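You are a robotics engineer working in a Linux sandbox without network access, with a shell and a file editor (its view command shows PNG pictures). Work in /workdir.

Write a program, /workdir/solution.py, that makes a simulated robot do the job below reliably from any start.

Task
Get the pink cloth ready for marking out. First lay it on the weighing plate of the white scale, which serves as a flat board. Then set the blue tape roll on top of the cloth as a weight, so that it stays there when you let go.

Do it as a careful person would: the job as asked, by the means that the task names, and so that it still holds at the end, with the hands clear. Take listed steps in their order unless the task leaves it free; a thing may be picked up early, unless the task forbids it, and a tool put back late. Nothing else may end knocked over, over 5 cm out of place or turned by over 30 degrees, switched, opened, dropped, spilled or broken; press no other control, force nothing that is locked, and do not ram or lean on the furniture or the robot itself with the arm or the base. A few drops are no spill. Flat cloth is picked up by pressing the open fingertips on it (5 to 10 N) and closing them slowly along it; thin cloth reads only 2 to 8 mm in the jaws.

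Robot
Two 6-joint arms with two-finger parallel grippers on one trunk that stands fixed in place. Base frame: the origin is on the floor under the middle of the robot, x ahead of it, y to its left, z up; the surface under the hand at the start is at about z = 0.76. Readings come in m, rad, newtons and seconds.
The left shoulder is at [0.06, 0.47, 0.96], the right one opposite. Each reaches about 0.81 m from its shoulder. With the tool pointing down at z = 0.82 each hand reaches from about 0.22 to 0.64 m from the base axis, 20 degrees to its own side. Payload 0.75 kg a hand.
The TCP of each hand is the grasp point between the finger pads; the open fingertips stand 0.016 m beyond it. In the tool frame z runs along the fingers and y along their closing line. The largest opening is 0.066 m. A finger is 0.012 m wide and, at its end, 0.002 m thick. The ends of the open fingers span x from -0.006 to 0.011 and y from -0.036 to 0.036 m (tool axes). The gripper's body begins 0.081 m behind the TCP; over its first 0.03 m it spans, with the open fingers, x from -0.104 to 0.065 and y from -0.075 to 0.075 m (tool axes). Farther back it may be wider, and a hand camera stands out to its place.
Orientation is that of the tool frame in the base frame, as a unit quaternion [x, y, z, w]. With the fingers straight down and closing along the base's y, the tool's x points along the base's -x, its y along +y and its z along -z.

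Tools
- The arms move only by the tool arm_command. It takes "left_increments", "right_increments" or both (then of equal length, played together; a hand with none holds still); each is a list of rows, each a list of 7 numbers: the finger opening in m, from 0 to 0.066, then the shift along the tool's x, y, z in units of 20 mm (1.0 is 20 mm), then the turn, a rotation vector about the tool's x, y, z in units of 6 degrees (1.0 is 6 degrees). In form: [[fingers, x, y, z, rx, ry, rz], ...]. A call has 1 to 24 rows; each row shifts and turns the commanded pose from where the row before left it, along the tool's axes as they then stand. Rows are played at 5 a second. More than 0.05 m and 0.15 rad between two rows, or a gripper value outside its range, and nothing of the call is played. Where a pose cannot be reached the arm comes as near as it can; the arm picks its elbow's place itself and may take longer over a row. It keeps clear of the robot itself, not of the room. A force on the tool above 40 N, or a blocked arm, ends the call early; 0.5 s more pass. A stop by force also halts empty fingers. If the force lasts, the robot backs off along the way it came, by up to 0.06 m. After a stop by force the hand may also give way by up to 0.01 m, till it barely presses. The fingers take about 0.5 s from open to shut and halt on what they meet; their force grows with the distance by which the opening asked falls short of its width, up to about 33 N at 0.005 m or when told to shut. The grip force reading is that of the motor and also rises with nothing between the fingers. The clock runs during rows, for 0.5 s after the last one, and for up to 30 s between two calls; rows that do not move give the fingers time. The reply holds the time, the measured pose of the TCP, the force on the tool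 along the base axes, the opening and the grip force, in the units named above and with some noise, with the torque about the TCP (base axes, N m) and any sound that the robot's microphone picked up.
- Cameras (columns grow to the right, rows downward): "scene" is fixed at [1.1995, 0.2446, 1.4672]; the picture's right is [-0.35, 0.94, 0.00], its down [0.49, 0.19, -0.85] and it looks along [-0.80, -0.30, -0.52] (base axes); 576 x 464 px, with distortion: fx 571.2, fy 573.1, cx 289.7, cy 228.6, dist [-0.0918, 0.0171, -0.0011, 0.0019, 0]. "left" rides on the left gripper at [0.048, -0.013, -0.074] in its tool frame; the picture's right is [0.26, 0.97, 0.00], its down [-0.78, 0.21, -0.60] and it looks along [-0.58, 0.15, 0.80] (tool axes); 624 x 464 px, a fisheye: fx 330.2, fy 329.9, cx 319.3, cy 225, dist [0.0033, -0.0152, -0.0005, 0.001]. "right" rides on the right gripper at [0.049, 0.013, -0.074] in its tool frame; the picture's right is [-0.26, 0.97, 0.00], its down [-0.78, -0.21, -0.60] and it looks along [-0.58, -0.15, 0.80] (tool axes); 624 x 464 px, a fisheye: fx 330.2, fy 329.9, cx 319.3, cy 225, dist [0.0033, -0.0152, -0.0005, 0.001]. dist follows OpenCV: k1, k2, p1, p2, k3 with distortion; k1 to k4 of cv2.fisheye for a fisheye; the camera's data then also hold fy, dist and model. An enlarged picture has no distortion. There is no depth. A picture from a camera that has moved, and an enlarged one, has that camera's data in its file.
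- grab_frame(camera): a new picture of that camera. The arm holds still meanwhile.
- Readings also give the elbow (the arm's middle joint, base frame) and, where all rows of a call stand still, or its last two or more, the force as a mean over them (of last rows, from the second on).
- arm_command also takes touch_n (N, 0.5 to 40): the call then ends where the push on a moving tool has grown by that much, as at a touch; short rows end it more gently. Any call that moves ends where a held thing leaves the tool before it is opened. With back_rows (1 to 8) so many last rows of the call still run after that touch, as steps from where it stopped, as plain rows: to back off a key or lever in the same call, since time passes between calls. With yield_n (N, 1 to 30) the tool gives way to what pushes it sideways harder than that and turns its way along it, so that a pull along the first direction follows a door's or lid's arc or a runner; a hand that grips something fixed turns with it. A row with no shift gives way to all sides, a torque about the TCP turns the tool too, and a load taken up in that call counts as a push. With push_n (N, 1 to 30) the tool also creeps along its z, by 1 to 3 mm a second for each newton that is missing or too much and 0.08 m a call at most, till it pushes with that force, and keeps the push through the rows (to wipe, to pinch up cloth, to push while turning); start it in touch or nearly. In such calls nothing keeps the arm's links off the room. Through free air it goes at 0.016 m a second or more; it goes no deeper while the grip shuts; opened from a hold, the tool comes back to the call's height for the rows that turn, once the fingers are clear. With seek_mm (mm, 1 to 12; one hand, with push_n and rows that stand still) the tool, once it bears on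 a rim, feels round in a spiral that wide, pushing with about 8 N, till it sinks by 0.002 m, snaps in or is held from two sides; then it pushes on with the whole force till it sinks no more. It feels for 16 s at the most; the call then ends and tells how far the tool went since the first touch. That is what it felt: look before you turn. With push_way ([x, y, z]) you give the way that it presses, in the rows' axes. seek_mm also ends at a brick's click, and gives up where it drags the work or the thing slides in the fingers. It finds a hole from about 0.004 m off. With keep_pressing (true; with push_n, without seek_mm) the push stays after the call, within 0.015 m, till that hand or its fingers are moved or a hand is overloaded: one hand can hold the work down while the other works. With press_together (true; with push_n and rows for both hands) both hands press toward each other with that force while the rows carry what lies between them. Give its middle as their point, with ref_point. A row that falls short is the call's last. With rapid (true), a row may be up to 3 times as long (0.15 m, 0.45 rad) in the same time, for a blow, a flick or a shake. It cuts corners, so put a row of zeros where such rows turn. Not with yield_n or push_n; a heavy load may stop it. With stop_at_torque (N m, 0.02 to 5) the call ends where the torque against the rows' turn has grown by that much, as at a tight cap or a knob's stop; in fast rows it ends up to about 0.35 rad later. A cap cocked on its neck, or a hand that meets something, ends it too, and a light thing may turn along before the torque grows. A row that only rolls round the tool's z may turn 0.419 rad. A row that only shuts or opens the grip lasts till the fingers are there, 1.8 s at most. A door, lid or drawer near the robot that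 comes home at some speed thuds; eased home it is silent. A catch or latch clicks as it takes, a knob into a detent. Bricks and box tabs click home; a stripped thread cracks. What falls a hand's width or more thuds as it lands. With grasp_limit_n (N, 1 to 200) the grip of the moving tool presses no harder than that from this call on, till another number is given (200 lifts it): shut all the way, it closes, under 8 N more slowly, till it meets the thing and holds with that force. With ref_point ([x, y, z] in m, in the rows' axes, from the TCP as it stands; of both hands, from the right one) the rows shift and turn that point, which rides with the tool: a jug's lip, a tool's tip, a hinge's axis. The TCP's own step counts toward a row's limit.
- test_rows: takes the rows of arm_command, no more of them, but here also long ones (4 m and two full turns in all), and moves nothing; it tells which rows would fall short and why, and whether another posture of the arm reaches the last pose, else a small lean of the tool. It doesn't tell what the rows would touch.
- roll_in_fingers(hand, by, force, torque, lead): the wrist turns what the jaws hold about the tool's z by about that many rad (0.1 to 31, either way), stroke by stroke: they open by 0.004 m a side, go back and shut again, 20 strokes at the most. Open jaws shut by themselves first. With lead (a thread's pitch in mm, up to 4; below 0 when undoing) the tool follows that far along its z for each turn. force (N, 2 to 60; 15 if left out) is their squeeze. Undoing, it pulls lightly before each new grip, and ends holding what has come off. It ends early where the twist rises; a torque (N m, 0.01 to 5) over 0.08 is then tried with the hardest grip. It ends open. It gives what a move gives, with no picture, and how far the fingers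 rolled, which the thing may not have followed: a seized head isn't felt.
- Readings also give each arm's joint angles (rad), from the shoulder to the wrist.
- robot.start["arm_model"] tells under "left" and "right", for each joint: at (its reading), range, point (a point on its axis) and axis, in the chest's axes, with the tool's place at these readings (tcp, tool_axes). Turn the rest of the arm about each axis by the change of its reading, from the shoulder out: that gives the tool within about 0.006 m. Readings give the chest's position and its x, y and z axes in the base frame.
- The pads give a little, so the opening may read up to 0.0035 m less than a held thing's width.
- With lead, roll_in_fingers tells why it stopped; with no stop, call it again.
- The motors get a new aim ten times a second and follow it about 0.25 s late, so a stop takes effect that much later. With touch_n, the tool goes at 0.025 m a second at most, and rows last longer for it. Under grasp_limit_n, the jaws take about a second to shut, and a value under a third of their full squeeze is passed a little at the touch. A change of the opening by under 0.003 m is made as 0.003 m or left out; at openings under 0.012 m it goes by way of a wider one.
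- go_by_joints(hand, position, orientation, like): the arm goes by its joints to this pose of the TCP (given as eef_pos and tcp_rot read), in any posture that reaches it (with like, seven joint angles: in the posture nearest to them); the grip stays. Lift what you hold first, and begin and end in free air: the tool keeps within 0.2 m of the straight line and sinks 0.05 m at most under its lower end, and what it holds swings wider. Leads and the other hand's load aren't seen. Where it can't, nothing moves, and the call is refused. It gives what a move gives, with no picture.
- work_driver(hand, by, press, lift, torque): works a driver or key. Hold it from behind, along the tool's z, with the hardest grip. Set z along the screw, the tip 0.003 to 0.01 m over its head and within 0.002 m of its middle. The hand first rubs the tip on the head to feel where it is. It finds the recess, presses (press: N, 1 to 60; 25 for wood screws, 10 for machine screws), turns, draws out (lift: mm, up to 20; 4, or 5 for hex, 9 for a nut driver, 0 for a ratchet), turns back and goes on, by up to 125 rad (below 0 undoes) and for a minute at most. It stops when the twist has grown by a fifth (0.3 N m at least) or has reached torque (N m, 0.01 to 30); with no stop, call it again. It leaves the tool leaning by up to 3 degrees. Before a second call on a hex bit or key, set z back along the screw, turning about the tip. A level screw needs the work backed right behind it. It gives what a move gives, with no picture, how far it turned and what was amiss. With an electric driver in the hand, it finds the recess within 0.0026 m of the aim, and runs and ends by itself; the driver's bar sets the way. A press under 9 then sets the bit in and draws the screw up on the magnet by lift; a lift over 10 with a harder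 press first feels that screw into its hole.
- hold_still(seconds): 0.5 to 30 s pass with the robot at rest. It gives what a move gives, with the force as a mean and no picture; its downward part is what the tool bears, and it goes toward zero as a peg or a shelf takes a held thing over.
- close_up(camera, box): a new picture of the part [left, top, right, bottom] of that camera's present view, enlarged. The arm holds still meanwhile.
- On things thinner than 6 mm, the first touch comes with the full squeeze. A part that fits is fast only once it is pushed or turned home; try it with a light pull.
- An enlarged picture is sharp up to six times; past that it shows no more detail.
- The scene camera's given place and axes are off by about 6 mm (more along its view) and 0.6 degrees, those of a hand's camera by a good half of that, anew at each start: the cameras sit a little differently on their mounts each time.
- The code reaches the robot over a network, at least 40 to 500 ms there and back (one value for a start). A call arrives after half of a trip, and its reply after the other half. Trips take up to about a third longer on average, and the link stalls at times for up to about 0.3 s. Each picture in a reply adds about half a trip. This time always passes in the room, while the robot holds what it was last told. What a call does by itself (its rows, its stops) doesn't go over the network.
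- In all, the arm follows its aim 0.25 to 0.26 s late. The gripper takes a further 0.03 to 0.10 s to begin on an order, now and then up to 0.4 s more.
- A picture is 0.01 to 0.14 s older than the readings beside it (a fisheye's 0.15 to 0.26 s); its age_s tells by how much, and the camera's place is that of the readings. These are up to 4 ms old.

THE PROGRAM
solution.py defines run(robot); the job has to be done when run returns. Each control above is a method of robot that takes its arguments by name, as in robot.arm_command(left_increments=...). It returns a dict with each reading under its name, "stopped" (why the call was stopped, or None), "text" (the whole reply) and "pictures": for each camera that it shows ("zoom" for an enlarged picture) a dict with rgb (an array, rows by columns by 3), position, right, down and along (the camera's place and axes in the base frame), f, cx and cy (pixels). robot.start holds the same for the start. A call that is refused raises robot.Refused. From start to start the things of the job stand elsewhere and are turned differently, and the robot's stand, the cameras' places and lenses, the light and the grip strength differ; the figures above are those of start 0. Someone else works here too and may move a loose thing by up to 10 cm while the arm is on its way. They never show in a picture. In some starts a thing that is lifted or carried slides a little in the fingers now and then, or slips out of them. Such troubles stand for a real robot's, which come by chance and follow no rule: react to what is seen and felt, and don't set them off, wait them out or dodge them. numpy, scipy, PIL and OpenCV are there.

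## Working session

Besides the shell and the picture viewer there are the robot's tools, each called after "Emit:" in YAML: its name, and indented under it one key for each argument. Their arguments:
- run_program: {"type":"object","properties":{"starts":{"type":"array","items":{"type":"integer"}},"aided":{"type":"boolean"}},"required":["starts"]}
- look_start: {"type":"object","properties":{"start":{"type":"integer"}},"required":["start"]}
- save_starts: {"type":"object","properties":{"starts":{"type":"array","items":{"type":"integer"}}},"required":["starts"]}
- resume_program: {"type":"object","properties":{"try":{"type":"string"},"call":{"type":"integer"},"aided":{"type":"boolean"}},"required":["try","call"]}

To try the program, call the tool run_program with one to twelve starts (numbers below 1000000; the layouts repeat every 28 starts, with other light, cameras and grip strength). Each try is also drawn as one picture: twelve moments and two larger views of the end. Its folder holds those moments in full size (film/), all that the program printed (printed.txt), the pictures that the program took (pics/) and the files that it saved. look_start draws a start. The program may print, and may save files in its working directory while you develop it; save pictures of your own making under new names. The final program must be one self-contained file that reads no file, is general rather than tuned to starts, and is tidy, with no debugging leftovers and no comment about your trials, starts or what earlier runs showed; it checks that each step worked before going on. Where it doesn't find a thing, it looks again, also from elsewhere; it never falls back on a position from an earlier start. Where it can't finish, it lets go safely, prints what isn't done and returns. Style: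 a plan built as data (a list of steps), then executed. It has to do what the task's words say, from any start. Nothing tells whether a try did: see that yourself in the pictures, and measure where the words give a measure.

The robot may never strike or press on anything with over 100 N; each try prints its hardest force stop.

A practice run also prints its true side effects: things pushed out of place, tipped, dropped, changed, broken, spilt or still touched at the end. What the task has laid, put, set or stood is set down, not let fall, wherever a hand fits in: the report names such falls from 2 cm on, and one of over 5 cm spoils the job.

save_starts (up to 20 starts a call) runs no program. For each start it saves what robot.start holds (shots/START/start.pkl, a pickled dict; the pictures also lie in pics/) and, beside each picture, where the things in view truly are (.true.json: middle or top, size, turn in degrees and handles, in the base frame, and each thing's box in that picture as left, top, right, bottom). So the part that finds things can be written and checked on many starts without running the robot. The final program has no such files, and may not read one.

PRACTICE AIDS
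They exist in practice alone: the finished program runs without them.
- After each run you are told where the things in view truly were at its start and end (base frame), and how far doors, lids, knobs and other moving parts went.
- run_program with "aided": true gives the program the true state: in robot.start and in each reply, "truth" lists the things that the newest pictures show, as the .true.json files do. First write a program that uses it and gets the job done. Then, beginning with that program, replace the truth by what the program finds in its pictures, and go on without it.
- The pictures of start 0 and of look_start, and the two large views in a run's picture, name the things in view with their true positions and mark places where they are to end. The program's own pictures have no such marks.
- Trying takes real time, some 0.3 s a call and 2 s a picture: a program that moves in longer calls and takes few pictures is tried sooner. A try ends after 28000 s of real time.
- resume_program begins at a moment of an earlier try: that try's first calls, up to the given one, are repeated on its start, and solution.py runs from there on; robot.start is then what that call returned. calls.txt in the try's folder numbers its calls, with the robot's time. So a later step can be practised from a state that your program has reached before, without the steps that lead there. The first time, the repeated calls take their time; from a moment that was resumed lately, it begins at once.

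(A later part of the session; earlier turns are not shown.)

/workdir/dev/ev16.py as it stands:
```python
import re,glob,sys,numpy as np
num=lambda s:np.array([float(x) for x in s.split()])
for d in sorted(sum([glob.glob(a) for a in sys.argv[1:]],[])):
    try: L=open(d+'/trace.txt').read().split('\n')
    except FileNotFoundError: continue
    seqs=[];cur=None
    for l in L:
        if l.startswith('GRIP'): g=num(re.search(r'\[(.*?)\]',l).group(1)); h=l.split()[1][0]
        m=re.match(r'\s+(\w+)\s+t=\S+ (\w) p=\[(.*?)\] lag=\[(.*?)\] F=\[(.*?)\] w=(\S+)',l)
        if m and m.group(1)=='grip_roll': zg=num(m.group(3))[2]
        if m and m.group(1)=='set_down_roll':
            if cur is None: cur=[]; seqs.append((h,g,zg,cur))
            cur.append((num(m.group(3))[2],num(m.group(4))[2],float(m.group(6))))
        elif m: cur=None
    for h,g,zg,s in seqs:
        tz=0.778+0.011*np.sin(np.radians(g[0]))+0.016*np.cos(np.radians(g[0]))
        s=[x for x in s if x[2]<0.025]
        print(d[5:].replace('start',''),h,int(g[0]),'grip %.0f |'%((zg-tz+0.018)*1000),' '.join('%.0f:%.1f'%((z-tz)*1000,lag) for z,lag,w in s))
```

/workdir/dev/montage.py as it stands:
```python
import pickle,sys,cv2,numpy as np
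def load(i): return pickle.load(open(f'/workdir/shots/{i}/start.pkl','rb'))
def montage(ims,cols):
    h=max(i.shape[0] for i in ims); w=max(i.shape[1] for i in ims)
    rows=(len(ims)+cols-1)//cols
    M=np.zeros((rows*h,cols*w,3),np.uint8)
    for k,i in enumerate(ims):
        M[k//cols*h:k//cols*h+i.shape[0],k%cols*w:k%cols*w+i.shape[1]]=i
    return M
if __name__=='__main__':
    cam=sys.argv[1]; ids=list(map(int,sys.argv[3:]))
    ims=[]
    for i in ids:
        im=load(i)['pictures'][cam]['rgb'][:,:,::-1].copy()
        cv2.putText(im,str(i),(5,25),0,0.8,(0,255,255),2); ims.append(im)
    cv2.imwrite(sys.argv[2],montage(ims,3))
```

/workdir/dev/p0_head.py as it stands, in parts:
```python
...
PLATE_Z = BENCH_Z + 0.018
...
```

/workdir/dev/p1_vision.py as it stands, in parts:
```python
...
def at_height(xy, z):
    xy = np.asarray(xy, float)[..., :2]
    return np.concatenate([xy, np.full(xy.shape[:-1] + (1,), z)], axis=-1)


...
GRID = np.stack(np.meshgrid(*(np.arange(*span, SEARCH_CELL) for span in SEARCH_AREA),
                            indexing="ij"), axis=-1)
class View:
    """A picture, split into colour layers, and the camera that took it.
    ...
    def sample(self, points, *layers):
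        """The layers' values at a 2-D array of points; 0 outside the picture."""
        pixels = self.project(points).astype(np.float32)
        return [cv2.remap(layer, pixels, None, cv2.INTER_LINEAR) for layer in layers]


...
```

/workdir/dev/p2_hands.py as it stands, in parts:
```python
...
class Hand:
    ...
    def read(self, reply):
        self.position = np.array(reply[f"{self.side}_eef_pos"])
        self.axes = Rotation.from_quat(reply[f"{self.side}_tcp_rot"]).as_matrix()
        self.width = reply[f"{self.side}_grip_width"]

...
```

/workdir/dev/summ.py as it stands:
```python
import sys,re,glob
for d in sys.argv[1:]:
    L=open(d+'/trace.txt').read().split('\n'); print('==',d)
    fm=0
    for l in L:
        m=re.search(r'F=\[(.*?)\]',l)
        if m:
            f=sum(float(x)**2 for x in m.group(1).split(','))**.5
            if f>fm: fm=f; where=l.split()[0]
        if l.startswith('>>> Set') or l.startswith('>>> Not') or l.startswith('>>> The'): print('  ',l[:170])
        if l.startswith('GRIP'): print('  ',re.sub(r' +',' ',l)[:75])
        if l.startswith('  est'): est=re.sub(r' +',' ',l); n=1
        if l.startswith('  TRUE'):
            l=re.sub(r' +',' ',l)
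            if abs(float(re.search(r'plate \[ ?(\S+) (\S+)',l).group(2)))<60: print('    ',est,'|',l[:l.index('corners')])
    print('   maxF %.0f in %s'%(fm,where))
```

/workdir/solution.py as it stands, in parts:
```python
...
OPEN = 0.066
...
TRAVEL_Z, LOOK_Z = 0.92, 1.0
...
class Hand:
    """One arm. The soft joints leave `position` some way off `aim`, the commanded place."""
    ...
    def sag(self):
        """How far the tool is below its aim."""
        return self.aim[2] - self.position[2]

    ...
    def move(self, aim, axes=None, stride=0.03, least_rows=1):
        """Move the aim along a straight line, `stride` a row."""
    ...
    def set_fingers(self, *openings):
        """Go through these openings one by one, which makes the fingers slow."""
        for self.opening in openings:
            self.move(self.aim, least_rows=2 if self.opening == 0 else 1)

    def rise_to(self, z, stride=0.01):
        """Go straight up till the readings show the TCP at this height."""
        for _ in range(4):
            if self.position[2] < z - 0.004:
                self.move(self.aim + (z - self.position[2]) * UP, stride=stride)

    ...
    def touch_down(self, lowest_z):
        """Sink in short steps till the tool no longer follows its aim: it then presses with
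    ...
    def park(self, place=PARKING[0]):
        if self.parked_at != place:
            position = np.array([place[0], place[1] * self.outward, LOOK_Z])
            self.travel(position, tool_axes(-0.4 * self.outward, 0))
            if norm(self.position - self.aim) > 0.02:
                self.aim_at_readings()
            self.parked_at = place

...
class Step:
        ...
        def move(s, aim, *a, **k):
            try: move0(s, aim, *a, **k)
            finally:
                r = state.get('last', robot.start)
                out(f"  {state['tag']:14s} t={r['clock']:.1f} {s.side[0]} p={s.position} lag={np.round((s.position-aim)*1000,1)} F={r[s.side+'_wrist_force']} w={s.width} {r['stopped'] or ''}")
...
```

Emit:
run_program:
  starts: [201,202,203,204,209,211,212,213,214,215]
  aided: true

```text
start 201: the program ran to its end; ended at 133 s after 103 calls; force stops 0; side effects: none; picture: runs/031_start201/film.png
truly, at the start (base frame, m): pink cloth middle [0.431, -0.001, 0.778], its own corners [[0.426, 0.005, 0.761], [0.451, -0.019, 0.761], [0.444, 0.005, 0.761], [0.415, 0.012, 0.761]], 31% lying open; kitchen scale pan top [0.345, 0.19, 0.778], turned -90.0 degrees; masking tape middle [0.257, -0.111, 0.772], turned -8.0 degrees; kitchen scale tare button middle [0.241, 0.135, 0.779], slid to -0.0 (shut 0.0, open 0.002); kitchen scale middle [0.327, 0.19, 0.769], turned -90.0 degrees; fan shell middle [0.442, -0.298, 0.809], turned -67.0 degrees; fan shell middle [0.479, -0.303, 0.824], turned -71.0 degrees; fan shell middle [0.35, -0.314, 0.797], turned 31.0 degrees; foam tray middle [0.375, -0.325, 0.785], turned -88.0 degrees
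truly, at the end (base frame, m): pink cloth middle [0.347, 0.185, 0.784], its own corners [[0.345, 0.21, 0.783], [0.414, 0.119, 0.786], [0.311, 0.143, 0.779], [0.327, 0.201, 0.783]], 29% lying open; kitchen scale pan top [0.345, 0.19, 0.778], turned -90.0 degrees; masking tape middle [0.352, 0.187, 0.797], turned 36.0 degrees; fan shell middle [0.35, -0.314, 0.797], turned 31.0 degrees; foam tray middle [0.375, -0.325, 0.785], turned -88.0 degrees; small button middle [0.275, -0.484, 0.787], turned 100.0 degrees; small button middle [0.292, -0.493, 0.789], turned -38.0 degrees; small button middle [0.295, -0.483, 0.782], turned 15.0 degrees; fan shell middle [0.442, -0.298, 0.809], turned -67.0 degrees; small button middle [0.277, -0.482, 0.783], turned 53.0 degrees; small button middle [0.253, -0.478, 0.785], turned -121.0 degrees; small button middle [0.262, -0.482, 0.784], turned -106.0 degrees; small button middle [0.285, -0.485, 0.781], turned -62.0 degrees; small button middle [0.267, -0.483, 0.782], turned 1.0 degrees; small button middle [0.303, -0.488, 0.782], turned 32.0 degrees; fan shell middle [0.479, -0.303, 0.824], turned -71.0 degrees
truly, parts that move: kitchen scale tare button slides from 0 (shut) to 2 (open) mm: -0 at the start, -0 to -0 on the way, -0 at the end; socket lead turns from 0 (shut) to 105 (open) degrees: -80 at the start, -80 to -80 on the way, -80 at the end; socket lead turns from 0 (shut) to 105 (open) degrees: -80 at the start, -80 to -80 on the way, -80 at the end
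Working so that the cloth lies on the weighing plate.
Working so that the tape roll rests on the cloth.
Done: the cloth lies on the plate with the tape roll on it.

start 202: the program ran to its end; ended at 160 s after 107 calls; force stops 0; side effects: none; picture: runs/031_start202/film.png
truly, at the start (base frame, m): pink cloth middle [0.431, -0.051, 0.778], its own corners [[0.426, -0.045, 0.761], [0.451, -0.069, 0.761], [0.444, -0.045, 0.761], [0.415, -0.038, 0.761]], 31% lying open; kitchen scale pan top [0.342, 0.14, 0.778], turned -90.0 degrees; masking tape middle [0.277, -0.095, 0.772], turned 39.0 degrees; kitchen scale tare button middle [0.238, 0.085, 0.779], slid to -0.0 (shut 0.0, open 0.002); kitchen scale middle [0.324, 0.14, 0.769], turned -90.0 degrees; fan shell middle [0.35, -0.364, 0.797], turned 31.0 degrees; fan shell middle [0.442, -0.348, 0.809], turned -67.0 degrees; fan shell middle [0.479, -0.353, 0.824], turned -71.0 degrees; foam tray middle [0.375, -0.375, 0.785], turned -88.0 degrees
truly, at the end (base frame, m): pink cloth middle [0.338, 0.138, 0.783], its own corners [[0.332, 0.149, 0.783], [0.402, 0.042, 0.782], [0.324, 0.145, 0.779], [0.328, 0.152, 0.779]], 48% lying open; kitchen scale pan top [0.342, 0.14, 0.778], turned -90.0 degrees; masking tape middle [0.319, 0.133, 0.795], turned 33.0 degrees; fan shell middle [0.35, -0.364, 0.797], turned 31.0 degrees; foam tray middle [0.375, -0.375, 0.785], turned -88.0 degrees; fan shell middle [0.442, -0.348, 0.809], turned -67.0 degrees; fan shell middle [0.479, -0.353, 0.824], turned -71.0 degrees; small button middle [0.275, -0.534, 0.787], turned 100.0 degrees; small button middle [0.253, -0.528, 0.785], turned -121.0 degrees; small button middle [0.295, -0.533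, 0.782], turned 15.0 degrees; small button middle [0.277, -0.532, 0.783], turned 53.0 degrees; small button middle [0.262, -0.532, 0.784], turned -106.0 degrees; small button middle [0.292, -0.543, 0.789], turned -38.0 degrees; small button middle [0.285, -0.535, 0.781], turned -62.0 degrees; small button middle [0.267, -0.533, 0.782], turned 1.0 degrees; small button middle [0.303, -0.538, 0.782], turned 32.0 degrees
truly, parts that move: kitchen scale tare button slides from 0 (shut) to 2 (open) mm: -0 at the start, -0 to -0 on the way, -0 at the end; socket lead turns from 0 (shut) to 105 (open) degrees: -80 at the start, -80 to -80 on the way, -80 at the end; socket lead turns from 0 (shut) to 105 (open) degrees: -80 at the start, -80 to -80 on the way, -80 at the end; socket lead turns from 0 (shut) to 105 (open) degrees: -80 at the start, -80 to -0 on the way, -80 at the end
Working so that the cloth lies on the weighing plate.
Working so that the tape roll rests on the cloth.
Done: the cloth lies on the plate with the tape roll on it.

start 203: the program ran to its end; ended at 154 s after 100 calls; force stops 0; side effects: none; picture: runs/031_start203/film.png
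truly, at the start (base frame, m): pink cloth middle [0.431, -0.001, 0.778], its own corners [[0.426, 0.005, 0.761], [0.451, -0.019, 0.761], [0.444, 0.005, 0.761], [0.415, 0.012, 0.761]], 31% lying open; kitchen scale pan top [0.342, 0.19, 0.778], turned -90.0 degrees; masking tape middle [0.285, -0.044, 0.772], turned 174.0 degrees; kitchen scale middle [0.324, 0.19, 0.769], turned -90.0 degrees; fan shell middle [0.35, -0.314, 0.797], turned 31.0 degrees; fan shell middle [0.442, -0.298, 0.809], turned -67.0 degrees; fan shell middle [0.479, -0.303, 0.824], turned -71.0 degrees; kitchen scale tare button middle [0.238, 0.135, 0.779], slid to -0.0 (shut 0.0, open 0.002); foam tray middle [0.375, -0.325, 0.785], turned -88.0 degrees; small button middle [0.295, -0.483, 0.782], turned 15.0 degrees; small button middle [0.275, -0.484, 0.787], turned 100.0 degrees; small button middle [0.253, -0.478, 0.785], turned -121.0 degrees; small button middle [0.277, -0.482, 0.783], turned 53.0 degrees; small button middle [0.262, -0.482, 0.784], turned -106.0 degrees; small button middle [0.285, -0.485, 0.781], turned -62.0 degrees; small button middle [0.303, -0.488, 0.782], turned 32.0 degrees
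truly, at the end (base frame, m): pink cloth middle [0.341, 0.191, 0.782], its own corners [[0.33, 0.198, 0.779], [0.388, 0.112, 0.783], [0.332, 0.194, 0.779], [0.323, 0.202, 0.779]], 46% lying open; kitchen scale pan top [0.342, 0.19, 0.778], turned -90.0 degrees; masking tape middle [0.346, 0.202, 0.794], turned -173.0 degrees; fan shell middle [0.35, -0.314, 0.797], turned 31.0 degrees; foam tray middle [0.375, -0.325, 0.785], turned -88.0 degrees; small button middle [0.275, -0.484, 0.787], turned 100.0 degrees; fan shell middle [0.442, -0.298, 0.809], turned -67.0 degrees; small button middle [0.295, -0.483, 0.782], turned 15.0 degrees; small button middle [0.292, -0.493, 0.789], turned -38.0 degrees; small button middle [0.277, -0.482, 0.783], turned 53.0 degrees; small button middle [0.253, -0.478, 0.785], turned -121.0 degrees; small button middle [0.262, -0.482, 0.784], turned -106.0 degrees; small button middle [0.285, -0.485, 0.781], turned -62.0 degrees; small button middle [0.267, -0.483, 0.782], turned 1.0 degrees; small button middle [0.303, -0.488, 0.782], turned 32.0 degrees; fan shell middle [0.479, -0.303, 0.824], turned -71.0 degrees
truly, parts that move: kitchen scale tare button slides from 0 (shut) to 2 (open) mm: -0 at the start, -0 to -0 on the way, -0 at the end; socket lead turns from 0 (shut) to 105 (open) degrees: -80 at the start, -80 to -80 on the way, -80 at the end; socket lead turns from 0 (shut) to 105 (open) degrees: -80 at the start, -80 to -80 on the way, -80 at the end
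Working so that the cloth lies on the weighing plate.
Working so that the tape roll rests on the cloth.
Done: the cloth lies on the plate with the tape roll on it.

start 204: the program ran to its end; ended at 144 s after 102 calls; force stops 0; side effects: none; picture: runs/031_start204/film.png
truly, at the start (base frame, m): pink cloth middle [0.431, -0.151, 0.778], its own corners [[0.426, -0.145, 0.761], [0.451, -0.169, 0.761], [0.444, -0.145, 0.761], [0.415, -0.138, 0.761]], 31% lying open; kitchen scale pan top [0.368, 0.054, 0.778], turned -90.0 degrees; masking tape middle [0.282, -0.232, 0.772], turned -13.0 degrees; fan shell middle [0.479, -0.453, 0.824], turned -71.0 degrees; kitchen scale tare button middle [0.264, -0.001, 0.779], slid to -0.0 (shut 0.0, open 0.002); fan shell middle [0.442, -0.448, 0.809], turned -67.0 degrees; fan shell middle [0.35, -0.464, 0.797], turned 31.0 degrees; kitchen scale middle [0.35, 0.054, 0.769], turned -90.0 degrees; foam tray middle [0.375, -0.475, 0.785], turned -88.0 degrees; small button middle [0.295, -0.633, 0.782], turned 15.0 degrees; small button middle [0.275, -0.634, 0.787], turned 100.0 degrees; small button middle [0.277, -0.632, 0.783], turned 53.0 degrees; small button middle [0.253, -0.628, 0.785], turned -121.0 degrees; small button middle [0.303, -0.638, 0.782], turned 32.0 degrees; small button middle [0.285, -0.635, 0.781], turned -62.0 degrees; small button middle [0.292, -0.643, 0.789], turned -38.0 degrees
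truly, at the end (base frame, m): pink cloth middle [0.365, 0.043, 0.782], its own corners [[0.364, 0.044, 0.791], [0.36, 0.041, 0.793], [0.368, 0.046, 0.784], [0.36, 0.048, 0.783]], 36% lying open; kitchen scale pan top [0.368, 0.054, 0.778], turned -90.0 degrees; masking tape middle [0.362, 0.035, 0.796], turned -44.0 degrees; fan shell middle [0.35, -0.464, 0.797], turned 31.0 degrees; socket lead middle [0.338, 0.456, 0.783], turned to -80.0 degrees (shut 0.0, open 105.0); wired fan shell middle [0.34, 0.46, 0.777], turned 4.0 degrees; fan shell middle [0.442, -0.448, 0.809], turned -67.0 degrees; foam tray middle [0.375, -0.475, 0.785], turned -88.0 degrees; passed tote middle [0.335, 0.49, 0.79], turned -92.0 degrees; fan shell middle [0.479, -0.453, 0.824], turned -71.0 degrees; socket lead middle [0.338, 0.534, 0.783], turned to -80.0 degrees (shut 0.0, open 105.0); wired fan shell middle [0.34, 0.535, 0.777], turned -2.0 degrees; small button middle [0.253, -0.628, 0.785], turned -121.0 degrees; small button middle [0.275, -0.634, 0.787], turned 100.0 degrees; small button middle [0.295, -0.633, 0.782], turned 15.0 degrees; small button middle [0.277, -0.632, 0.783], turned 53.0 degrees
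truly, parts that move: kitchen scale tare button slides from 0 (shut) to 2 (open) mm: -0 at the start, -0 to -0 on the way, -0 at the end; socket lead turns from 0 (shut) to 105 (open) degrees: -80 at the start, -80 to -80 on the way, -80 at the end; socket lead turns from 0 (shut) to 105 (open) degrees: -80 at the start, -80 to -80 on the way, -80 at the end; socket lead turns from 0 (shut) to 105 (open) degrees: -80 at the start, -80 to -80 on the way, -80 at the end
Working so that the cloth lies on the weighing plate.
Working so that the tape roll rests on the cloth.
Done: the cloth lies on the plate with the tape roll on it.

start 209: the program ran to its end; ended at 222 s after 151 calls; force stops 1, the hardest at 40 N; side effects: none; picture: runs/031_start209/film.png
truly, at the start (base frame, m): pink cloth middle [0.481, -0.101, 0.778], its own corners [[0.476, -0.095, 0.761], [0.501, -0.119, 0.761], [0.494, -0.095, 0.761], [0.465, -0.088, 0.761]], 31% lying open; kitchen scale pan top [0.418, 0.118, 0.778], turned -90.0 degrees; masking tape middle [0.32, -0.054, 0.772], turned 95.0 degrees; kitchen scale tare button middle [0.314, 0.063, 0.779], slid to -0.0 (shut 0.0, open 0.002); kitchen scale middle [0.4, 0.118, 0.769], turned -90.0 degrees; fan shell middle [0.401, -0.414, 0.797], turned 31.0 degrees
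truly, at the end (base frame, m): pink cloth middle [0.425, 0.11, 0.784], its own corners [[0.406, 0.136, 0.789], [0.464, 0.047, 0.8], [0.384, 0.077, 0.779], [0.387, 0.142, 0.779]], 33% lying open; kitchen scale pan top [0.418, 0.118, 0.778], turned -90.0 degrees; masking tape middle [0.418, 0.108, 0.795], turned 82.0 degrees; fan shell middle [0.401, -0.414, 0.797], turned 31.0 degrees; foam tray middle [0.425, -0.425, 0.785], turned -88.0 degrees; fan shell middle [0.492, -0.398, 0.809], turned -67.0 degrees; socket lead middle [0.388, 0.506, 0.783], turned to -80.0 degrees (shut 0.0, open 105.0); wired fan shell middle [0.39, 0.51, 0.777], turned 4.0 degrees; fan shell middle [0.529, -0.403, 0.824], turned -71.0 degrees; charging socket middle [0.413, 0.512, 0.77], turned 4.0 degrees; passed tote middle [0.385, 0.54, 0.79], turned -92.0 degrees; small button middle [0.304, -0.578, 0.785], turned -121.0 degrees; small button middle [0.325, -0.584, 0.787], turned 100.0 degrees; small button middle [0.312, -0.582, 0.784], turned -106.0 degrees; small button middle [0.327, -0.582, 0.783], turned 53.0 degrees; small button middle [0.317, -0.583, 0.782], turned 1.0 degrees
truly, parts that move: kitchen scale tare button slides from 0 (shut) to 2 (open) mm: -0 at the start, -0 to -0 on the way, -0 at the end; socket lead turns from 0 (shut) to 105 (open) degrees: -80 at the start, -80 to -80 on the way, -80 at the end; socket lead turns from 0 (shut) to 105 (open) degrees: -80 at the start, -80 to -80 on the way, -80 at the end; socket lead turns from 0 (shut) to 105 (open) degrees: -0 at the start, -80 to -0 on the way, -80 at the end; socket lead turns from 0 (shut) to 105 (open) degrees: -0 at the start, -0 to -0 on the way, -0 at the end; socket lead turns from 0 (shut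) to 105 (open) degrees: -0 at the start, -0 to -0 on the way, -0 at the end; socket lead turns from 0 (shut) to 105 (open) degrees: 0 at the start, 0 to 0 on the way, 0 at the end
Working so that the cloth lies on the weighing plate.
Setback: stopped in row 3 (right hand): the held thing left the tool; the commanded pose is now the measured one
Working so that the cloth lies on the weighing plate.
Working so that the tape roll rests on the cloth.
Done: the cloth lies on the plate with the tape roll on it.

start 211: the program ran to its end; ended at 147 s after 98 calls; force stops 0; side effects: none; picture: runs/031_start211/film.png
truly, at the start (base frame, m): pink cloth middle [0.481, -0.001, 0.778], its own corners [[0.476, 0.005, 0.761], [0.501, -0.019, 0.761], [0.494, 0.005, 0.761], [0.465, 0.012, 0.761]], 31% lying open; kitchen scale pan top [0.39, 0.19, 0.778], turned -90.0 degrees; masking tape middle [0.311, 0.01, 0.772], turned -16.0 degrees; kitchen scale tare button middle [0.286, 0.135, 0.779], slid to -0.0 (shut 0.0, open 0.002); kitchen scale middle [0.372, 0.19, 0.769], turned -90.0 degrees; fan shell middle [0.401, -0.314, 0.797], turned 31.0 degrees; fan shell middle [0.492, -0.298, 0.809], turned -67.0 degrees; fan shell middle [0.529, -0.303, 0.824], turned -71.0 degrees; foam tray middle [0.425, -0.325, 0.785], turned -88.0 degrees
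truly, at the end (base frame, m): pink cloth middle [0.389, 0.186, 0.783], its own corners [[0.387, 0.188, 0.779], [0.481, 0.109, 0.779], [0.394, 0.189, 0.782], [0.351, 0.2, 0.779]], 51% lying open; kitchen scale pan top [0.39, 0.19, 0.778], turned -90.0 degrees; masking tape middle [0.399, 0.182, 0.794], turned 4.0 degrees; fan shell middle [0.401, -0.314, 0.797], turned 31.0 degrees; small button middle [0.304, -0.478, 0.785], turned -121.0 degrees; small button middle [0.325, -0.484, 0.787], turned 100.0 degrees; small button middle [0.312, -0.482, 0.784], turned -106.0 degrees; small button middle [0.327, -0.482, 0.783], turned 53.0 degrees; small button middle [0.317, -0.483, 0.782], turned 1.0 degrees; small button middle [0.342, -0.493, 0.789], turned -38.0 degrees; small button middle [0.345, -0.482, 0.782], turned 15.0 degrees; small button middle [0.298, -0.49, 0.784], turned -44.0 degrees; foam tray middle [0.425, -0.325, 0.785], turned -88.0 degrees; small button middle [0.302, -0.486, 0.78], turned -13.0 degrees; small button middle [0.336, -0.485, 0.781], turned -62.0 degrees; small button middle [0.353, -0.488, 0.782], turned 32.0 degrees
truly, parts that move: kitchen scale tare button slides from 0 (shut) to 2 (open) mm: -0 at the start, -0 to -0 on the way, -0 at the end; socket lead turns from 0 (shut) to 105 (open) degrees: -80 at the start, -80 to -80 on the way, -80 at the end; socket lead turns from 0 (shut) to 105 (open) degrees: -80 at the start, -80 to -80 on the way, -80 at the end
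Working so that the cloth lies on the weighing plate.
Working so that the tape roll rests on the cloth.
Done: the cloth lies on the plate with the tape roll on it.

start 212: the program ran to its end; ended at 148 s after 103 calls; force stops 0; side effects: none; picture: runs/031_start212/film.png
truly, at the start (base frame, m): pink cloth middle [0.431, -0.101, 0.778], its own corners [[0.426, -0.095, 0.761], [0.451, -0.119, 0.761], [0.444, -0.095, 0.761], [0.415, -0.088, 0.761]], 31% lying open; kitchen scale pan top [0.335, 0.09, 0.778], turned -90.0 degrees; masking tape middle [0.251, -0.184, 0.772], turned 100.0 degrees; fan shell middle [0.479, -0.403, 0.824], turned -71.0 degrees; fan shell middle [0.442, -0.398, 0.809], turned -67.0 degrees; fan shell middle [0.35, -0.414, 0.797], turned 31.0 degrees; kitchen scale tare button middle [0.231, 0.035, 0.779], slid to -0.0 (shut 0.0, open 0.002); kitchen scale middle [0.317, 0.09, 0.769], turned -90.0 degrees; foam tray middle [0.375, -0.425, 0.785], turned -88.0 degrees; small button middle [0.295, -0.583, 0.782], turned 15.0 degrees; small button middle [0.303, -0.588, 0.782], turned 32.0 degrees; small button middle [0.275, -0.584, 0.787], turned 100.0 degrees; small button middle [0.277, -0.582, 0.783], turned 53.0 degrees; small button middle [0.292, -0.593, 0.789], turned -38.0 degrees; small button middle [0.285, -0.585, 0.781], turned -62.0 degrees; small button middle [0.253, -0.578, 0.785], turned -121.0 degrees
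truly, at the end (base frame, m): pink cloth middle [0.339, 0.085, 0.782], its own corners [[0.34, 0.084, 0.786], [0.33, 0.08, 0.779], [0.348, 0.107, 0.779], [0.343, 0.089, 0.78]], 40% lying open; kitchen scale pan top [0.335, 0.09, 0.778], turned -90.0 degrees; masking tape middle [0.333, 0.088, 0.795], turned 43.0 degrees; fan shell middle [0.35, -0.414, 0.797], turned 31.0 degrees; foam tray middle [0.375, -0.425, 0.785], turned -88.0 degrees; fan shell middle [0.442, -0.398, 0.809], turned -67.0 degrees; fan shell middle [0.479, -0.403, 0.824], turned -71.0 degrees; socket lead middle [0.338, 0.506, 0.783], turned to -80.0 degrees (shut 0.0, open 105.0); wired fan shell middle [0.34, 0.51, 0.777], turned 4.0 degrees; charging socket middle [0.364, 0.512, 0.77], turned 4.0 degrees; passed tote middle [0.335, 0.54, 0.79], turned -92.0 degrees; small button middle [0.275, -0.584, 0.787], turned 100.0 degrees; small button middle [0.253, -0.578, 0.785], turned -121.0 degrees; small button middle [0.295, -0.583, 0.782], turned 15.0 degrees; small button middle [0.277, -0.582, 0.783], turned 53.0 degrees; small button middle [0.262, -0.582, 0.784], turned -106.0 degrees
truly, parts that move: kitchen scale tare button slides from 0 (shut) to 2 (open) mm: -0 at the start, -0 to -0 on the way, -0 at the end; socket lead turns from 0 (shut) to 105 (open) degrees: -80 at the start, -80 to -80 on the way, -80 at the end; socket lead turns from 0 (shut) to 105 (open) degrees: -80 at the start, -80 to -80 on the way, -80 at the end; socket lead turns from 0 (shut) to 105 (open) degrees: -80 at the start, -80 to -80 on the way, -80 at the end
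Working so that the cloth lies on the weighing plate.
Working so that the tape roll rests on the cloth.
Done: the cloth lies on the plate with the tape roll on it.

start 213: the program ran to its end; ended at 148 s after 100 calls; force stops 0; side effects: none; picture: runs/031_start213/film.png
truly, at the start (base frame, m): pink cloth middle [0.431, -0.101, 0.778], its own corners [[0.426, -0.095, 0.761], [0.451, -0.119, 0.761], [0.444, -0.095, 0.761], [0.415, -0.088, 0.761]], 31% lying open; kitchen scale pan top [0.368, 0.113, 0.778], turned -90.0 degrees; masking tape middle [0.293, -0.131, 0.772], turned 99.0 degrees; kitchen scale tare button middle [0.264, 0.058, 0.779], slid to -0.0 (shut 0.0, open 0.002); kitchen scale middle [0.35, 0.113, 0.769], turned -90.0 degrees; fan shell middle [0.35, -0.414, 0.797], turned 31.0 degrees; fan shell middle [0.442, -0.398, 0.809], turned -67.0 degrees; fan shell middle [0.479, -0.403, 0.824], turned -71.0 degrees; foam tray middle [0.375, -0.425, 0.785], turned -88.0 degrees
truly, at the end (base frame, m): pink cloth middle [0.369, 0.122, 0.782], its own corners [[0.357, 0.133, 0.79], [0.407, 0.046, 0.781], [0.39, 0.11, 0.779], [0.379, 0.147, 0.78]], 40% lying open; kitchen scale pan top [0.368, 0.113, 0.778], turned -90.0 degrees; masking tape middle [0.378, 0.118, 0.795], turned 121.0 degrees; fan shell middle [0.35, -0.414, 0.797], turned 31.0 degrees; foam tray middle [0.375, -0.425, 0.785], turned -88.0 degrees; fan shell middle [0.442, -0.398, 0.809], turned -67.0 degrees; fan shell middle [0.479, -0.403, 0.824], turned -71.0 degrees; socket lead middle [0.338, 0.506, 0.783], turned to -80.0 degrees (shut 0.0, open 105.0); wired fan shell middle [0.34, 0.51, 0.777], turned 4.0 degrees; charging socket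 middle [0.364, 0.512, 0.77], turned 4.0 degrees; passed tote middle [0.335, 0.54, 0.79], turned -92.0 degrees; small button middle [0.275, -0.584, 0.787], turned 100.0 degrees; small button middle [0.253, -0.578, 0.785], turned -121.0 degrees; small button middle [0.295, -0.583, 0.782], turned 15.0 degrees; small button middle [0.277, -0.582, 0.783], turned 53.0 degrees; small button middle [0.262, -0.582, 0.784], turned -106.0 degrees
truly, parts that move: kitchen scale tare button slides from 0 (shut) to 2 (open) mm: -0 at the start, -0 to -0 on the way, -0 at the end; socket lead turns from 0 (shut) to 105 (open) degrees: -80 at the start, -80 to -80 on the way, -80 at the end; socket lead turns from 0 (shut) to 105 (open) degrees: -80 at the start, -80 to -80 on the way, -80 at the end; socket lead turns from 0 (shut) to 105 (open) degrees: -80 at the start, -80 to -80 on the way, -80 at the end
Working so that the cloth lies on the weighing plate.
Working so that the tape roll rests on the cloth.
Done: the cloth lies on the plate with the tape roll on it.

start 214: the program ran to its end; ended at 130 s after 103 calls; force stops 0; side effects: none; picture: runs/031_start214/film.png
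truly, at the start (base frame, m): pink cloth middle [0.481, -0.101, 0.778], its own corners [[0.476, -0.095, 0.761], [0.501, -0.119, 0.761], [0.494, -0.095, 0.761], [0.465, -0.088, 0.761]], 31% lying open; kitchen scale pan top [0.381, 0.09, 0.778], turned -90.0 degrees; masking tape middle [0.316, -0.112, 0.772], turned -32.0 degrees; kitchen scale middle [0.363, 0.09, 0.769], turned -90.0 degrees; kitchen scale tare button middle [0.277, 0.035, 0.779], slid to -0.0 (shut 0.0, open 0.002); fan shell middle [0.4, -0.414, 0.797], turned 31.0 degrees; fan shell middle [0.492, -0.398, 0.809], turned -67.0 degrees; fan shell middle [0.529, -0.403, 0.824], turned -71.0 degrees; foam tray middle [0.425, -0.425, 0.785], turned -88.0 degrees; small button middle [0.303, -0.578, 0.785], turned -121.0 degrees; small button middle [0.325, -0.584, 0.787], turned 100.0 degrees; small button middle [0.345, -0.583, 0.782], turned 15.0 degrees; small button middle [0.327, -0.582, 0.783], turned 53.0 degrees; small button middle [0.312, -0.582, 0.784], turned -106.0 degrees; small button middle [0.317, -0.583, 0.782], turned 1.0 degrees; small button middle [0.335, -0.585, 0.781], turned -62.0 degrees
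truly, at the end (base frame, m): pink cloth middle [0.377, 0.08, 0.782], its own corners [[0.378, 0.08, 0.78], [0.38, 0.077, 0.779], [0.381, 0.097, 0.779], [0.374, 0.084, 0.779]], 41% lying open; kitchen scale pan top [0.381, 0.09, 0.778], turned -90.0 degrees; masking tape middle [0.377, 0.083, 0.795], turned -38.0 degrees; fan shell middle [0.4, -0.414, 0.797], turned 31.0 degrees; foam tray middle [0.425, -0.425, 0.785], turned -88.0 degrees; socket lead middle [0.388, 0.506, 0.783], turned to -80.0 degrees (shut 0.0, open 105.0); fan shell middle [0.492, -0.398, 0.809], turned -67.0 degrees; wired fan shell middle [0.39, 0.51, 0.777], turned 4.0 degrees; fan shell middle [0.529, -0.403, 0.824], turned -71.0 degrees; charging socket middle [0.414, 0.512, 0.77], turned 4.0 degrees; passed tote middle [0.385, 0.54, 0.79], turned -92.0 degrees; small button middle [0.303, -0.578, 0.785], turned -121.0 degrees; small button middle [0.325, -0.584, 0.787], turned 100.0 degrees; small button middle [0.312, -0.582, 0.784], turned -106.0 degrees; small button middle [0.327, -0.582, 0.783], turned 53.0 degrees; small button middle [0.317, -0.583, 0.782], turned 1.0 degrees
truly, parts that move: kitchen scale tare button slides from 0 (shut) to 2 (open) mm: -0 at the start, -0 to -0 on the way, -0 at the end; socket lead turns from 0 (shut) to 105 (open) degrees: -80 at the start, -80 to -80 on the way, -80 at the end; socket lead turns from 0 (shut) to 105 (open) degrees: -80 at the start, -80 to -80 on the way, -80 at the end; socket lead turns from 0 (shut) to 105 (open) degrees: -80 at the start, -80 to -80 on the way, -80 at the end
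Working so that the cloth lies on the weighing plate.
Working so that the tape roll rests on the cloth.
Done: the cloth lies on the plate with the tape roll on it.

start 215: the program ran to its end; ended at 183 s after 135 calls; force stops 1, the hardest at 40 N; side effects: none; picture: runs/031_start215/film.png
truly, at the start (base frame, m): pink cloth middle [0.431, -0.051, 0.778], its own corners [[0.426, -0.045, 0.761], [0.451, -0.069, 0.761], [0.444, -0.045, 0.761], [0.415, -0.038, 0.761]], 31% lying open; kitchen scale pan top [0.344, 0.14, 0.778], turned -90.0 degrees; masking tape middle [0.259, -0.114, 0.772], turned 120.0 degrees; kitchen scale middle [0.326, 0.14, 0.769], turned -90.0 degrees; kitchen scale tare button middle [0.24, 0.085, 0.779], slid to -0.0 (shut 0.0, open 0.002); fan shell middle [0.479, -0.353, 0.824], turned -71.0 degrees; fan shell middle [0.442, -0.348, 0.809], turned -67.0 degrees; fan shell middle [0.35, -0.364, 0.797], turned 31.0 degrees; foam tray middle [0.375, -0.375, 0.785], turned -88.0 degrees; small button middle [0.295, -0.533, 0.782], turned 15.0 degrees; small button middle [0.275, -0.534, 0.787], turned 100.0 degrees; small button middle [0.277, -0.532, 0.783], turned 53.0 degrees; small button middle [0.303, -0.538, 0.782], turned 32.0 degrees; small button middle [0.292, -0.543, 0.789], turned -38.0 degrees; small button middle [0.253, -0.528, 0.785], turned -121.0 degrees; small button middle [0.285, -0.535, 0.781], turned -62.0 degrees
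truly, at the end (base frame, m): pink cloth middle [0.33, 0.132, 0.788], its own corners [[0.32, 0.148, 0.799], [0.335, 0.128, 0.798], [0.372, 0.094, 0.79], [0.318, 0.096, 0.781]], 20% lying open; kitchen scale pan top [0.344, 0.14, 0.778], turned -90.0 degrees; masking tape middle [0.323, 0.135, 0.794], turned 158.0 degrees; fan shell middle [0.35, -0.364, 0.797], turned 31.0 degrees; foam tray middle [0.375, -0.375, 0.785], turned -88.0 degrees; fan shell middle [0.442, -0.348, 0.809], turned -67.0 degrees; fan shell middle [0.479, -0.353, 0.824], turned -71.0 degrees; small button middle [0.275, -0.534, 0.787], turned 100.0 degrees; small button middle [0.253, -0.528, 0.785], turned -121.0 degrees; small button middle [0.295, -0.533, 0.782], turned 15.0 degrees; small button middle [0.277, -0.532, 0.783], turned 53.0 degrees; small button middle [0.262, -0.532, 0.784], turned -106.0 degrees; small button middle [0.292, -0.543, 0.789], turned -38.0 degrees; small button middle [0.285, -0.535, 0.781], turned -62.0 degrees; small button middle [0.267, -0.533, 0.782], turned 1.0 degrees; small button middle [0.303, -0.538, 0.782], turned 32.0 degrees
truly, parts that move: kitchen scale tare button slides from 0 (shut) to 2 (open) mm: -0 at the start, -0 to -0 on the way, -0 at the end; socket lead turns from 0 (shut) to 105 (open) degrees: -80 at the start, -80 to -80 on the way, -80 at the end; socket lead turns from 0 (shut) to 105 (open) degrees: -80 at the start, -80 to -80 on the way, -80 at the end
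Working so that the cloth lies on the weighing plate.
Working so that the cloth lies on the weighing plate.
Working so that the tape roll rests on the cloth.
Done: the cloth lies on the plate with the tape roll on it.
```

```bash
cd /workdir && python3 dev/ev11.py 'runs/031_*' | grep -v "pinch err \["; for d in runs/031_*; do echo -n "${d:9} "; grep -A1 "grip_roll" $d/trace.txt | grep "see" | cut -c1-75; done; python3 dev/ev16.py 'runs/031_*'; python3 dev/ev17.py 'runs/031_start215' 'runs/031_start209'; python3 dev/summ.py runs/031_start215
```

```text
l first lay mean [-4. -6.] sd [12.  6.] pinch err mean [-1.  4.] est-true [-1.  0.] [3. 2.]
   l 7 ring-cloth0 [0. 1.] [6. 4.] max 12
   l 7 cloth shift [-2. -0.] [2. 2.] max 7
   l 7 ring-cloth [2. 1.] [7. 5.] max 12
   l 7 cloth-plate [-1. -4.] [6. 6.] max 16
   l 7 ring-plate [ 1. -2.] [10.  7.] max 22
   l 7 est-true cloth [-2.  3.] [4. 3.] max 10
r first lay mean [ 0. -4.] sd [4. 7.] pinch err mean [0. 0.] est-true [1. 2.] [3. 3.]
   r 3 ring-cloth0 [-8. -4.] [6. 4.] max 17
   r 3 cloth shift [ 1. -1.] [2. 1.] max 3
   r 3 ring-cloth [-9. -3.] [7. 5.] max 20
   r 3 cloth-plate [-1. -6.] [4. 4.] max 11
   r 3 ring-plate [-10.  -9.] [9. 7.] max 24
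   r 3 est-true cloth [-3.  4.] [2. 7.] max 11
start201     see left roll [ 5.2 -4.5] s=0.73 z=0.785 sl=[-0.  0.] [-0.  0.  4.] [-0
start202     see right roll [-2.6  8.9] s=0.49 z=0.785 sl=[-0.  0.] [ 0. -0. -2.] [-
start203     see left roll [1.4 3.4] s=0.51 z=0.785 sl=[-0.  0.] [ 0. -0.  4.] [-0.9
start204     see right roll [-0.3  1.4] s=0.65 z=0.785 sl=[ 0. -0.] [ 0.  0. -0.] [ 
start209     see left roll [3.7 9. ] s=0.53 z=0.785 sl=[-0. -0.] [-0.  0.  5.] [-0.6
start211     see left roll [1.6 1. ] s=0.61 z=0.785 sl=[-0. -0.] [0. 0. 2.] [ 0.2 -1
start212     see right roll [-2.2  0.7] s=0.67 z=0.785 sl=[-0. -0.] [0. 0. 2.] [ 0.8
start213     see left roll [-3.9  2.2] s=0.71 z=0.785 sl=[0. 0.] [ 0. -0. -2.] [-0.5
start214     see left roll [-1.5 -0.3] s=0.51 z=0.785 sl=[-0. -0.] [ 0. -0. -0.] [ 1
start215     see left roll [-2.6 -4. ] s=0.51 z=0.785 sl=[-0. -0.] [ 0.  0. -6.] [ 1
031_201 l 26 grip 5 | 56:4.9 36:5.1 33:5.0 30:4.9 27:4.9 24:5.3 21:4.7 18:4.9 15:5.4 13:6.0 12:7.5
031_202 r 32 grip 6 | 55:4.2 36:4.3 33:4.1 31:4.8 27:3.7 23:3.6 22:5.0 20:6.1 15:4.3 13:5.0 10:5.6 9:6.9 9:10.0
031_203 l 8 grip 5 | 56:5.0 35:4.3 32:4.4 29:4.1 26:4.0 23:4.4 21:4.6 17:4.3 15:4.8 13:5.5 9:5.3 8:6.8 6:8.1
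031_204 r 16 grip 3 | 56:4.8 35:3.5 32:3.4 29:3.9 25:3.1 23:3.4 20:4.1 18:4.6 15:4.9 13:5.8 11:6.9
031_209 l 10 grip -0 | 56:4.9 40:9.0 37:9.2 34:9.2 31:9.3 28:8.9 25:9.1 22:9.3 19:8.6 16:9.1 14:10.1 11:10.0 8:9.7 5:10.3 4:11.9
031_211 l 0 grip 4 | 56:5.0 37:6.5 35:6.8 32:6.6 28:5.6 25:5.9 23:6.8 20:6.8 16:6.3 15:8.2 14:10.2
031_212 r 22 grip 7 | 56:4.9 36:4.6 32:4.4 30:4.6 27:4.5 24:5.1 21:5.1 18:4.5 15:4.8 13:5.5 10:6.3 10:8.5
031_213 l 30 grip 6 | 58:7.2 36:7.3 33:7.0 30:7.4 27:7.7 24:7.6 21:7.4 19:7.8 17:8.8 16:11.6
031_214 l 24 grip 2 | 58:7.3 35:6.7 33:7.5 30:7.7 27:7.6 25:7.9 21:7.5 18:7.0 16:8.2 12:6.9 10:8.1 8:9.4 6:10.7
031_215 l 28 grip 5 | 60:8.6 36:8.6 33:8.4 30:8.2 27:8.7 24:8.5 22:9.3 19:9.2 16:9.1 13:9.4 10:9.6 7:9.6 5:10.9 4:12.8
031_209 r 36 42 [3 9] w4 | 7/37:-7:w4 38/43:2:w3 55/44:5:w3 64/44:6:w3
031_209 l 30 -53 [-10  17] w3 | 4/30:-4:w3 27/36:13:w3 26/37:34:w3! 78/43:-8:w3
031_215 l 30 -55 [  5 -11] w4 | 3/25:-3:w4 25/26:15:w4 25/25:35:w4! 79/32:-9:w3
== runs/031_start215
   GRIP left [ 30. -55. -62.] 0 2.7 cloth [ 4.7 -11.1] s=0.90
      est cloth-plate [-34. -13.] roll-cloth [ -55. -242.] |  TRUE cloth-plate [-28. -16. 13.] open 0.23 roll-cloth [ -57. -238. -19.] tilt 0 
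   GRIP left [ 0. -74. -50.] 0 0.1 cloth [-8. -4.3] s=1.00
      est cloth-plate [-13. -6.] roll-cloth [ -75. -250.] |  TRUE cloth-plate [-9. -3. 16.] open 0.22 roll-cloth [ -76. -251. -22.] tilt 0 
   GRIP left [ 28. -88. -52.] -0.047 2.8 roll [-4. -3.9] s=0.91 z=0.785 sl=[ 0
      est cloth-plate [-22. -2.] roll-cloth [-0. -1.] |  TRUE cloth-plate [-14. -8. 10.] open 0.2 roll-cloth [-7. 3. 6.] tilt 4 
   maxF 37 in draw_cloth_free
```

```bash
cd /workdir && python3 - <<'E'
import pickle,cv2,numpy as np,sys
sys.path.insert(0,'dev')
from montage import montage
def crop(l):
    tag,cam,p,T,tcp=l[:5]; im=p['rgb'][:,:,::-1]
    if tag=='grip_roll': return cv2.resize(im,(300,300),interpolation=cv2.INTER_AREA)
    R=np.array([p['right'],p['down'],p['along']]); q=R@(np.array(T['kitchen scale pan']['top'])-p['position'])
    if cam=='scene': u,v=p['f']*q[:2]/q[2]+[p['cx'],p['cy']]; h=int(p['f']*0.15/q[2])
    else:
        a=np.arctan2(np.hypot(*q[:2]),q[2]); u,v=p['f']*a*q[:2]/np.hypot(*q[:2])+[p['cx'],p['cy']]; h=150
    return cv2.resize(cv2.getRectSubPix(np.ascontiguousarray(im),(2*h,2*h),(float(u),float(v))),(300,300),interpolation=cv2.INTER_CUBIC)
L=pickle.load(open('runs/031_start215/log.pkl','rb'))
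S=[l for l in L if l[0]=='survey' and l[1]!='scene'][1:]
ims=[crop(l) for l in S]+[crop([l for l in L if l[1]=='scene'][-1])]+[crop(l) for l in L if l[0]=='grip_roll']
cv2.imwrite('viz/a.png',montage(ims,5))
E
```

```text
(no output)
```

View /workdir/viz/a.png

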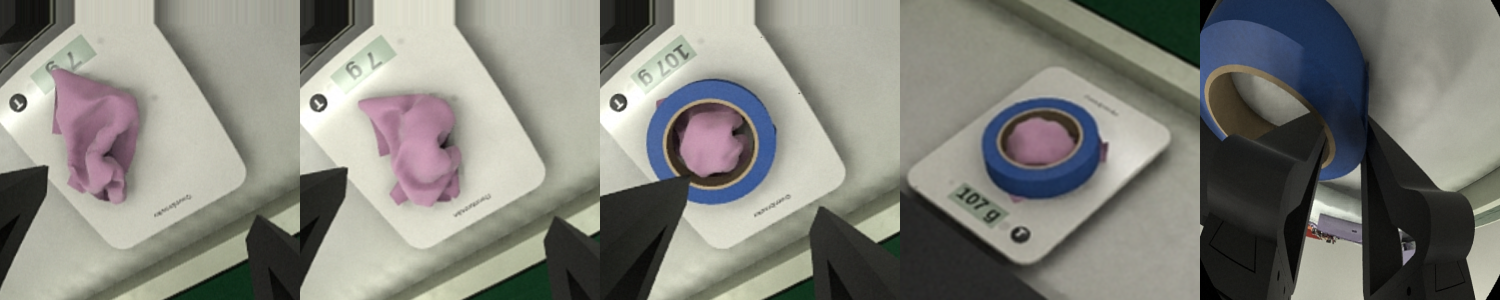

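```bash
cd /workdir && cat > dev/ev18.py <<'E'
import pickle,glob,sys,numpy as np,cv2
src=''.join(open(f'/workdir/dev/{p}.py').read() for p in ('p0_head','p1_vision')); exec(src)
rows=[]
for d in sorted(sum([glob.glob(a) for a in sys.argv[1:]],[])):
    try: L=pickle.load(open(d+'/log.pkl','rb'))
    except Exception: continue
    for i,l in enumerate(L):
        tag,cam,p,T,tcp=l[:5]
        if tag!='survey' or cam=='scene' or 'pink cloth' not in T: continue
        c=T['pink cloth']; k=T['masking tape']; pan=np.array(T['kitchen scale pan']['top'])
        if norm((c['centre']-pan)[:2])>0.06 or norm((np.array(k['centre'])-c['centre'])[:2])<0.1: continue
        v=View(p,tcp); pink,=v.sample(at_height(GRID,PLATE_Z+0.015),v.pink)
        m=pink>0.5; m&=norm(GRID-c['centre'][:2],axis=-1)<0.12
        mid=GRID[m].mean(0); r=norm(GRID-mid,axis=-1); band=(r>0.040)&(r<0.056)
        rows.append((c['lies_open'],m.sum()*9e-2,m[band].mean(),d[5:],i))
rows.sort()
for r in rows[:14]: print('%.2f area %.0f cm2 wall share %.2f %s %d'%r)
a=np.array([r[:3] for r in rows]); print(len(rows),np.percentile(a,[5,25,50,75,95],axis=0).round(2))
E
python3 dev/ev18.py 'runs/01[1-8]_*' 'runs/031_*'; python3 - <<'E'
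import pickle
L=pickle.load(open('/workdir/runs/031_start215/log.pkl','rb')); print(L[-1][3]['pink cloth']); print(L[-1][3]['masking tape'])
E
```

```text
0.22 area 73 cm2 wall share 0.48 031_start215 9
0.23 area 76 cm2 wall share 0.45 031_start215 5
0.24 area 74 cm2 wall share 0.44 012_start45 6
0.25 area 78 cm2 wall share 0.46 015_start105 13
0.25 area 78 cm2 wall share 0.47 012_start45 10
0.25 area 78 cm2 wall share 0.47 012_start45 13
0.25 area 78 cm2 wall share 0.45 015_start105 19
0.25 area 78 cm2 wall share 0.46 015_start105 22
0.25 area 78 cm2 wall share 0.46 015_start105 16
0.25 area 82 cm2 wall share 0.51 014_start45 5
0.27 area 86 cm2 wall share 0.44 015_start105 7
0.28 area 90 cm2 wall share 0.50 016_start83 17
0.28 area 90 cm2 wall share 0.51 016_start83 8
0.28 area 90 cm2 wall share 0.51 016_start83 14
130 [[  0.25  77.67   0.45]
 [  0.3   92.95   0.51]
 [  0.35 110.43   0.79]
 [  0.38 118.1    0.87]
 [  0.43 137.85   0.96]]
{'name': 'pink cloth', 'centre': [0.33, 0.132, 0.788], 'corners': [[0.387, 0.139, 0.784], [0.312, 0.172, 0.791], [0.263, 0.115, 0.779], [0.355, 0.082, 0.782]], 'top_z': 0.816, 'own_corners': [[0.32, 0.148, 0.799], [0.335, 0.128, 0.798], [0.372, 0.094, 0.79], [0.318, 0.096, 0.781]], 'lies_open': 0.2}
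{'name': 'masking tape', 'centre': [0.323, 0.135, 0.794], 'size': [0.112, 0.112, 0.025], 'yaw': 158.0, 'tilt': 4, 'foot_top_z': [0.776, 0.812]}
```

```bash
cd /workdir && cp solution.py dev/solution_v18_trace.py && cat > dev/mkexp3.py <<'E'
import re,sys,numpy as np
num=lambda s:np.array([float(x) for x in s.split()])
D={}
for r in ('031_start215','031_start201','031_start204','031_start209','031_start213'):
    L=[l for l in open(f'runs/{r}/trace.txt') if re.match(r'\s+(carry|lay_cloth) ',l)]
    calls=open(f'runs/{r}/calls.txt').read().split('\n')
    for k in range(len(L)-1):
        if 'carry' in L[k] and 'lay_cloth' in L[k+1]:
            M=[re.search(r't=(\S+) (\w) p=\[(.*?)\] lag=\[(.*?)\]',l) for l in L[k:k+3]]
            n=[c.split()[0] for c in calls if c and c.split()[1]==M[0].group(1) and 'arm' in c][0]
            D[r,n]=dict(side={'l':'left','r':'right'}[M[0].group(2)],p0=num(M[0].group(3)).tolist(),aims=[(num(m.group(3))-num(m.group(4))/1000).round(4).tolist() for m in M])
print(list(D))
src=''.join(open(f'dev/{p}.py').read() for p in ('p0_head','p1_vision','p2_hands'))
src+=f'\nD={D!r}\n'+'''
def run(robot):
    np.set_printoptions(precision=0, suppress=True, linewidth=200)
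    d=min(D.values(),key=lambda d:norm(np.array(robot.start[d['side']+'_eef_pos'])-d['p0']))
    hand=Hand(robot,d['side']); hand.aim=np.array(d['aims'][0]); hand.opening=0
    def look(tag):
        tr=robot.grab_frame(camera='scene')['truth']; T={t['name']:t for t in (tr['things'] if isinstance(tr,dict) else tr)}
        c=T['pink cloth']; print(tag,'tcp z %.3f sag %.0f'%(hand.position[2],hand.sag()*1000),c['centre'],'open',c['lies_open'],'top',c['top_z'])
    for a in d['aims'][1:3]: hand.move(np.array(a),stride=0.007)
'''+open(sys.argv[1]).read()+'''
    hand.rise_to(TRAVEL_Z); hand.park(); look('end')
'''
open('solution.py','w').write(src)
E
cat > dev/expD.txt <<'E'
    hand.touch_down(0.76); look('down')
    hand.set_fingers(0.012,0.02,0.035,0.05,OPEN,OPEN); look('open')
E
python3 dev/mkexp3.py dev/expD.txt; python3 dev/summ.py runs/031_start201 runs/031_start204 runs/031_start213 | grep TRUE | cut -c40-110
```

```text
[('031_start215', '34'), ('031_start215', '67'), ('031_start201', '38'), ('031_start204', '36'), ('031_start209', '82'), ('031_start213', '38')]
oth [ -92. -296.] |  TRUE cloth-plate [ 2. -8. 13.] open 0.29 roll-clot
oth [ 3. -1.] |  TRUE cloth-plate [ 2. -5. 6.] open 0.29 roll-cloth [ 5
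oth [ -81. -279.] |  TRUE cloth-plate [ -4. -11. 11.] open 0.34 roll-cl
oth [ 1. -18.] |  TRUE cloth-plate [ -3. -11. 4.] open 0.36 roll-cloth 
th [ -85. -250.] |  TRUE cloth-plate [ 4. 7. 12.] open 0.36 roll-cloth 
oth [13. -8.] |  TRUE cloth-plate [1. 9. 4.] open 0.4 roll-cloth [ 9. -
```

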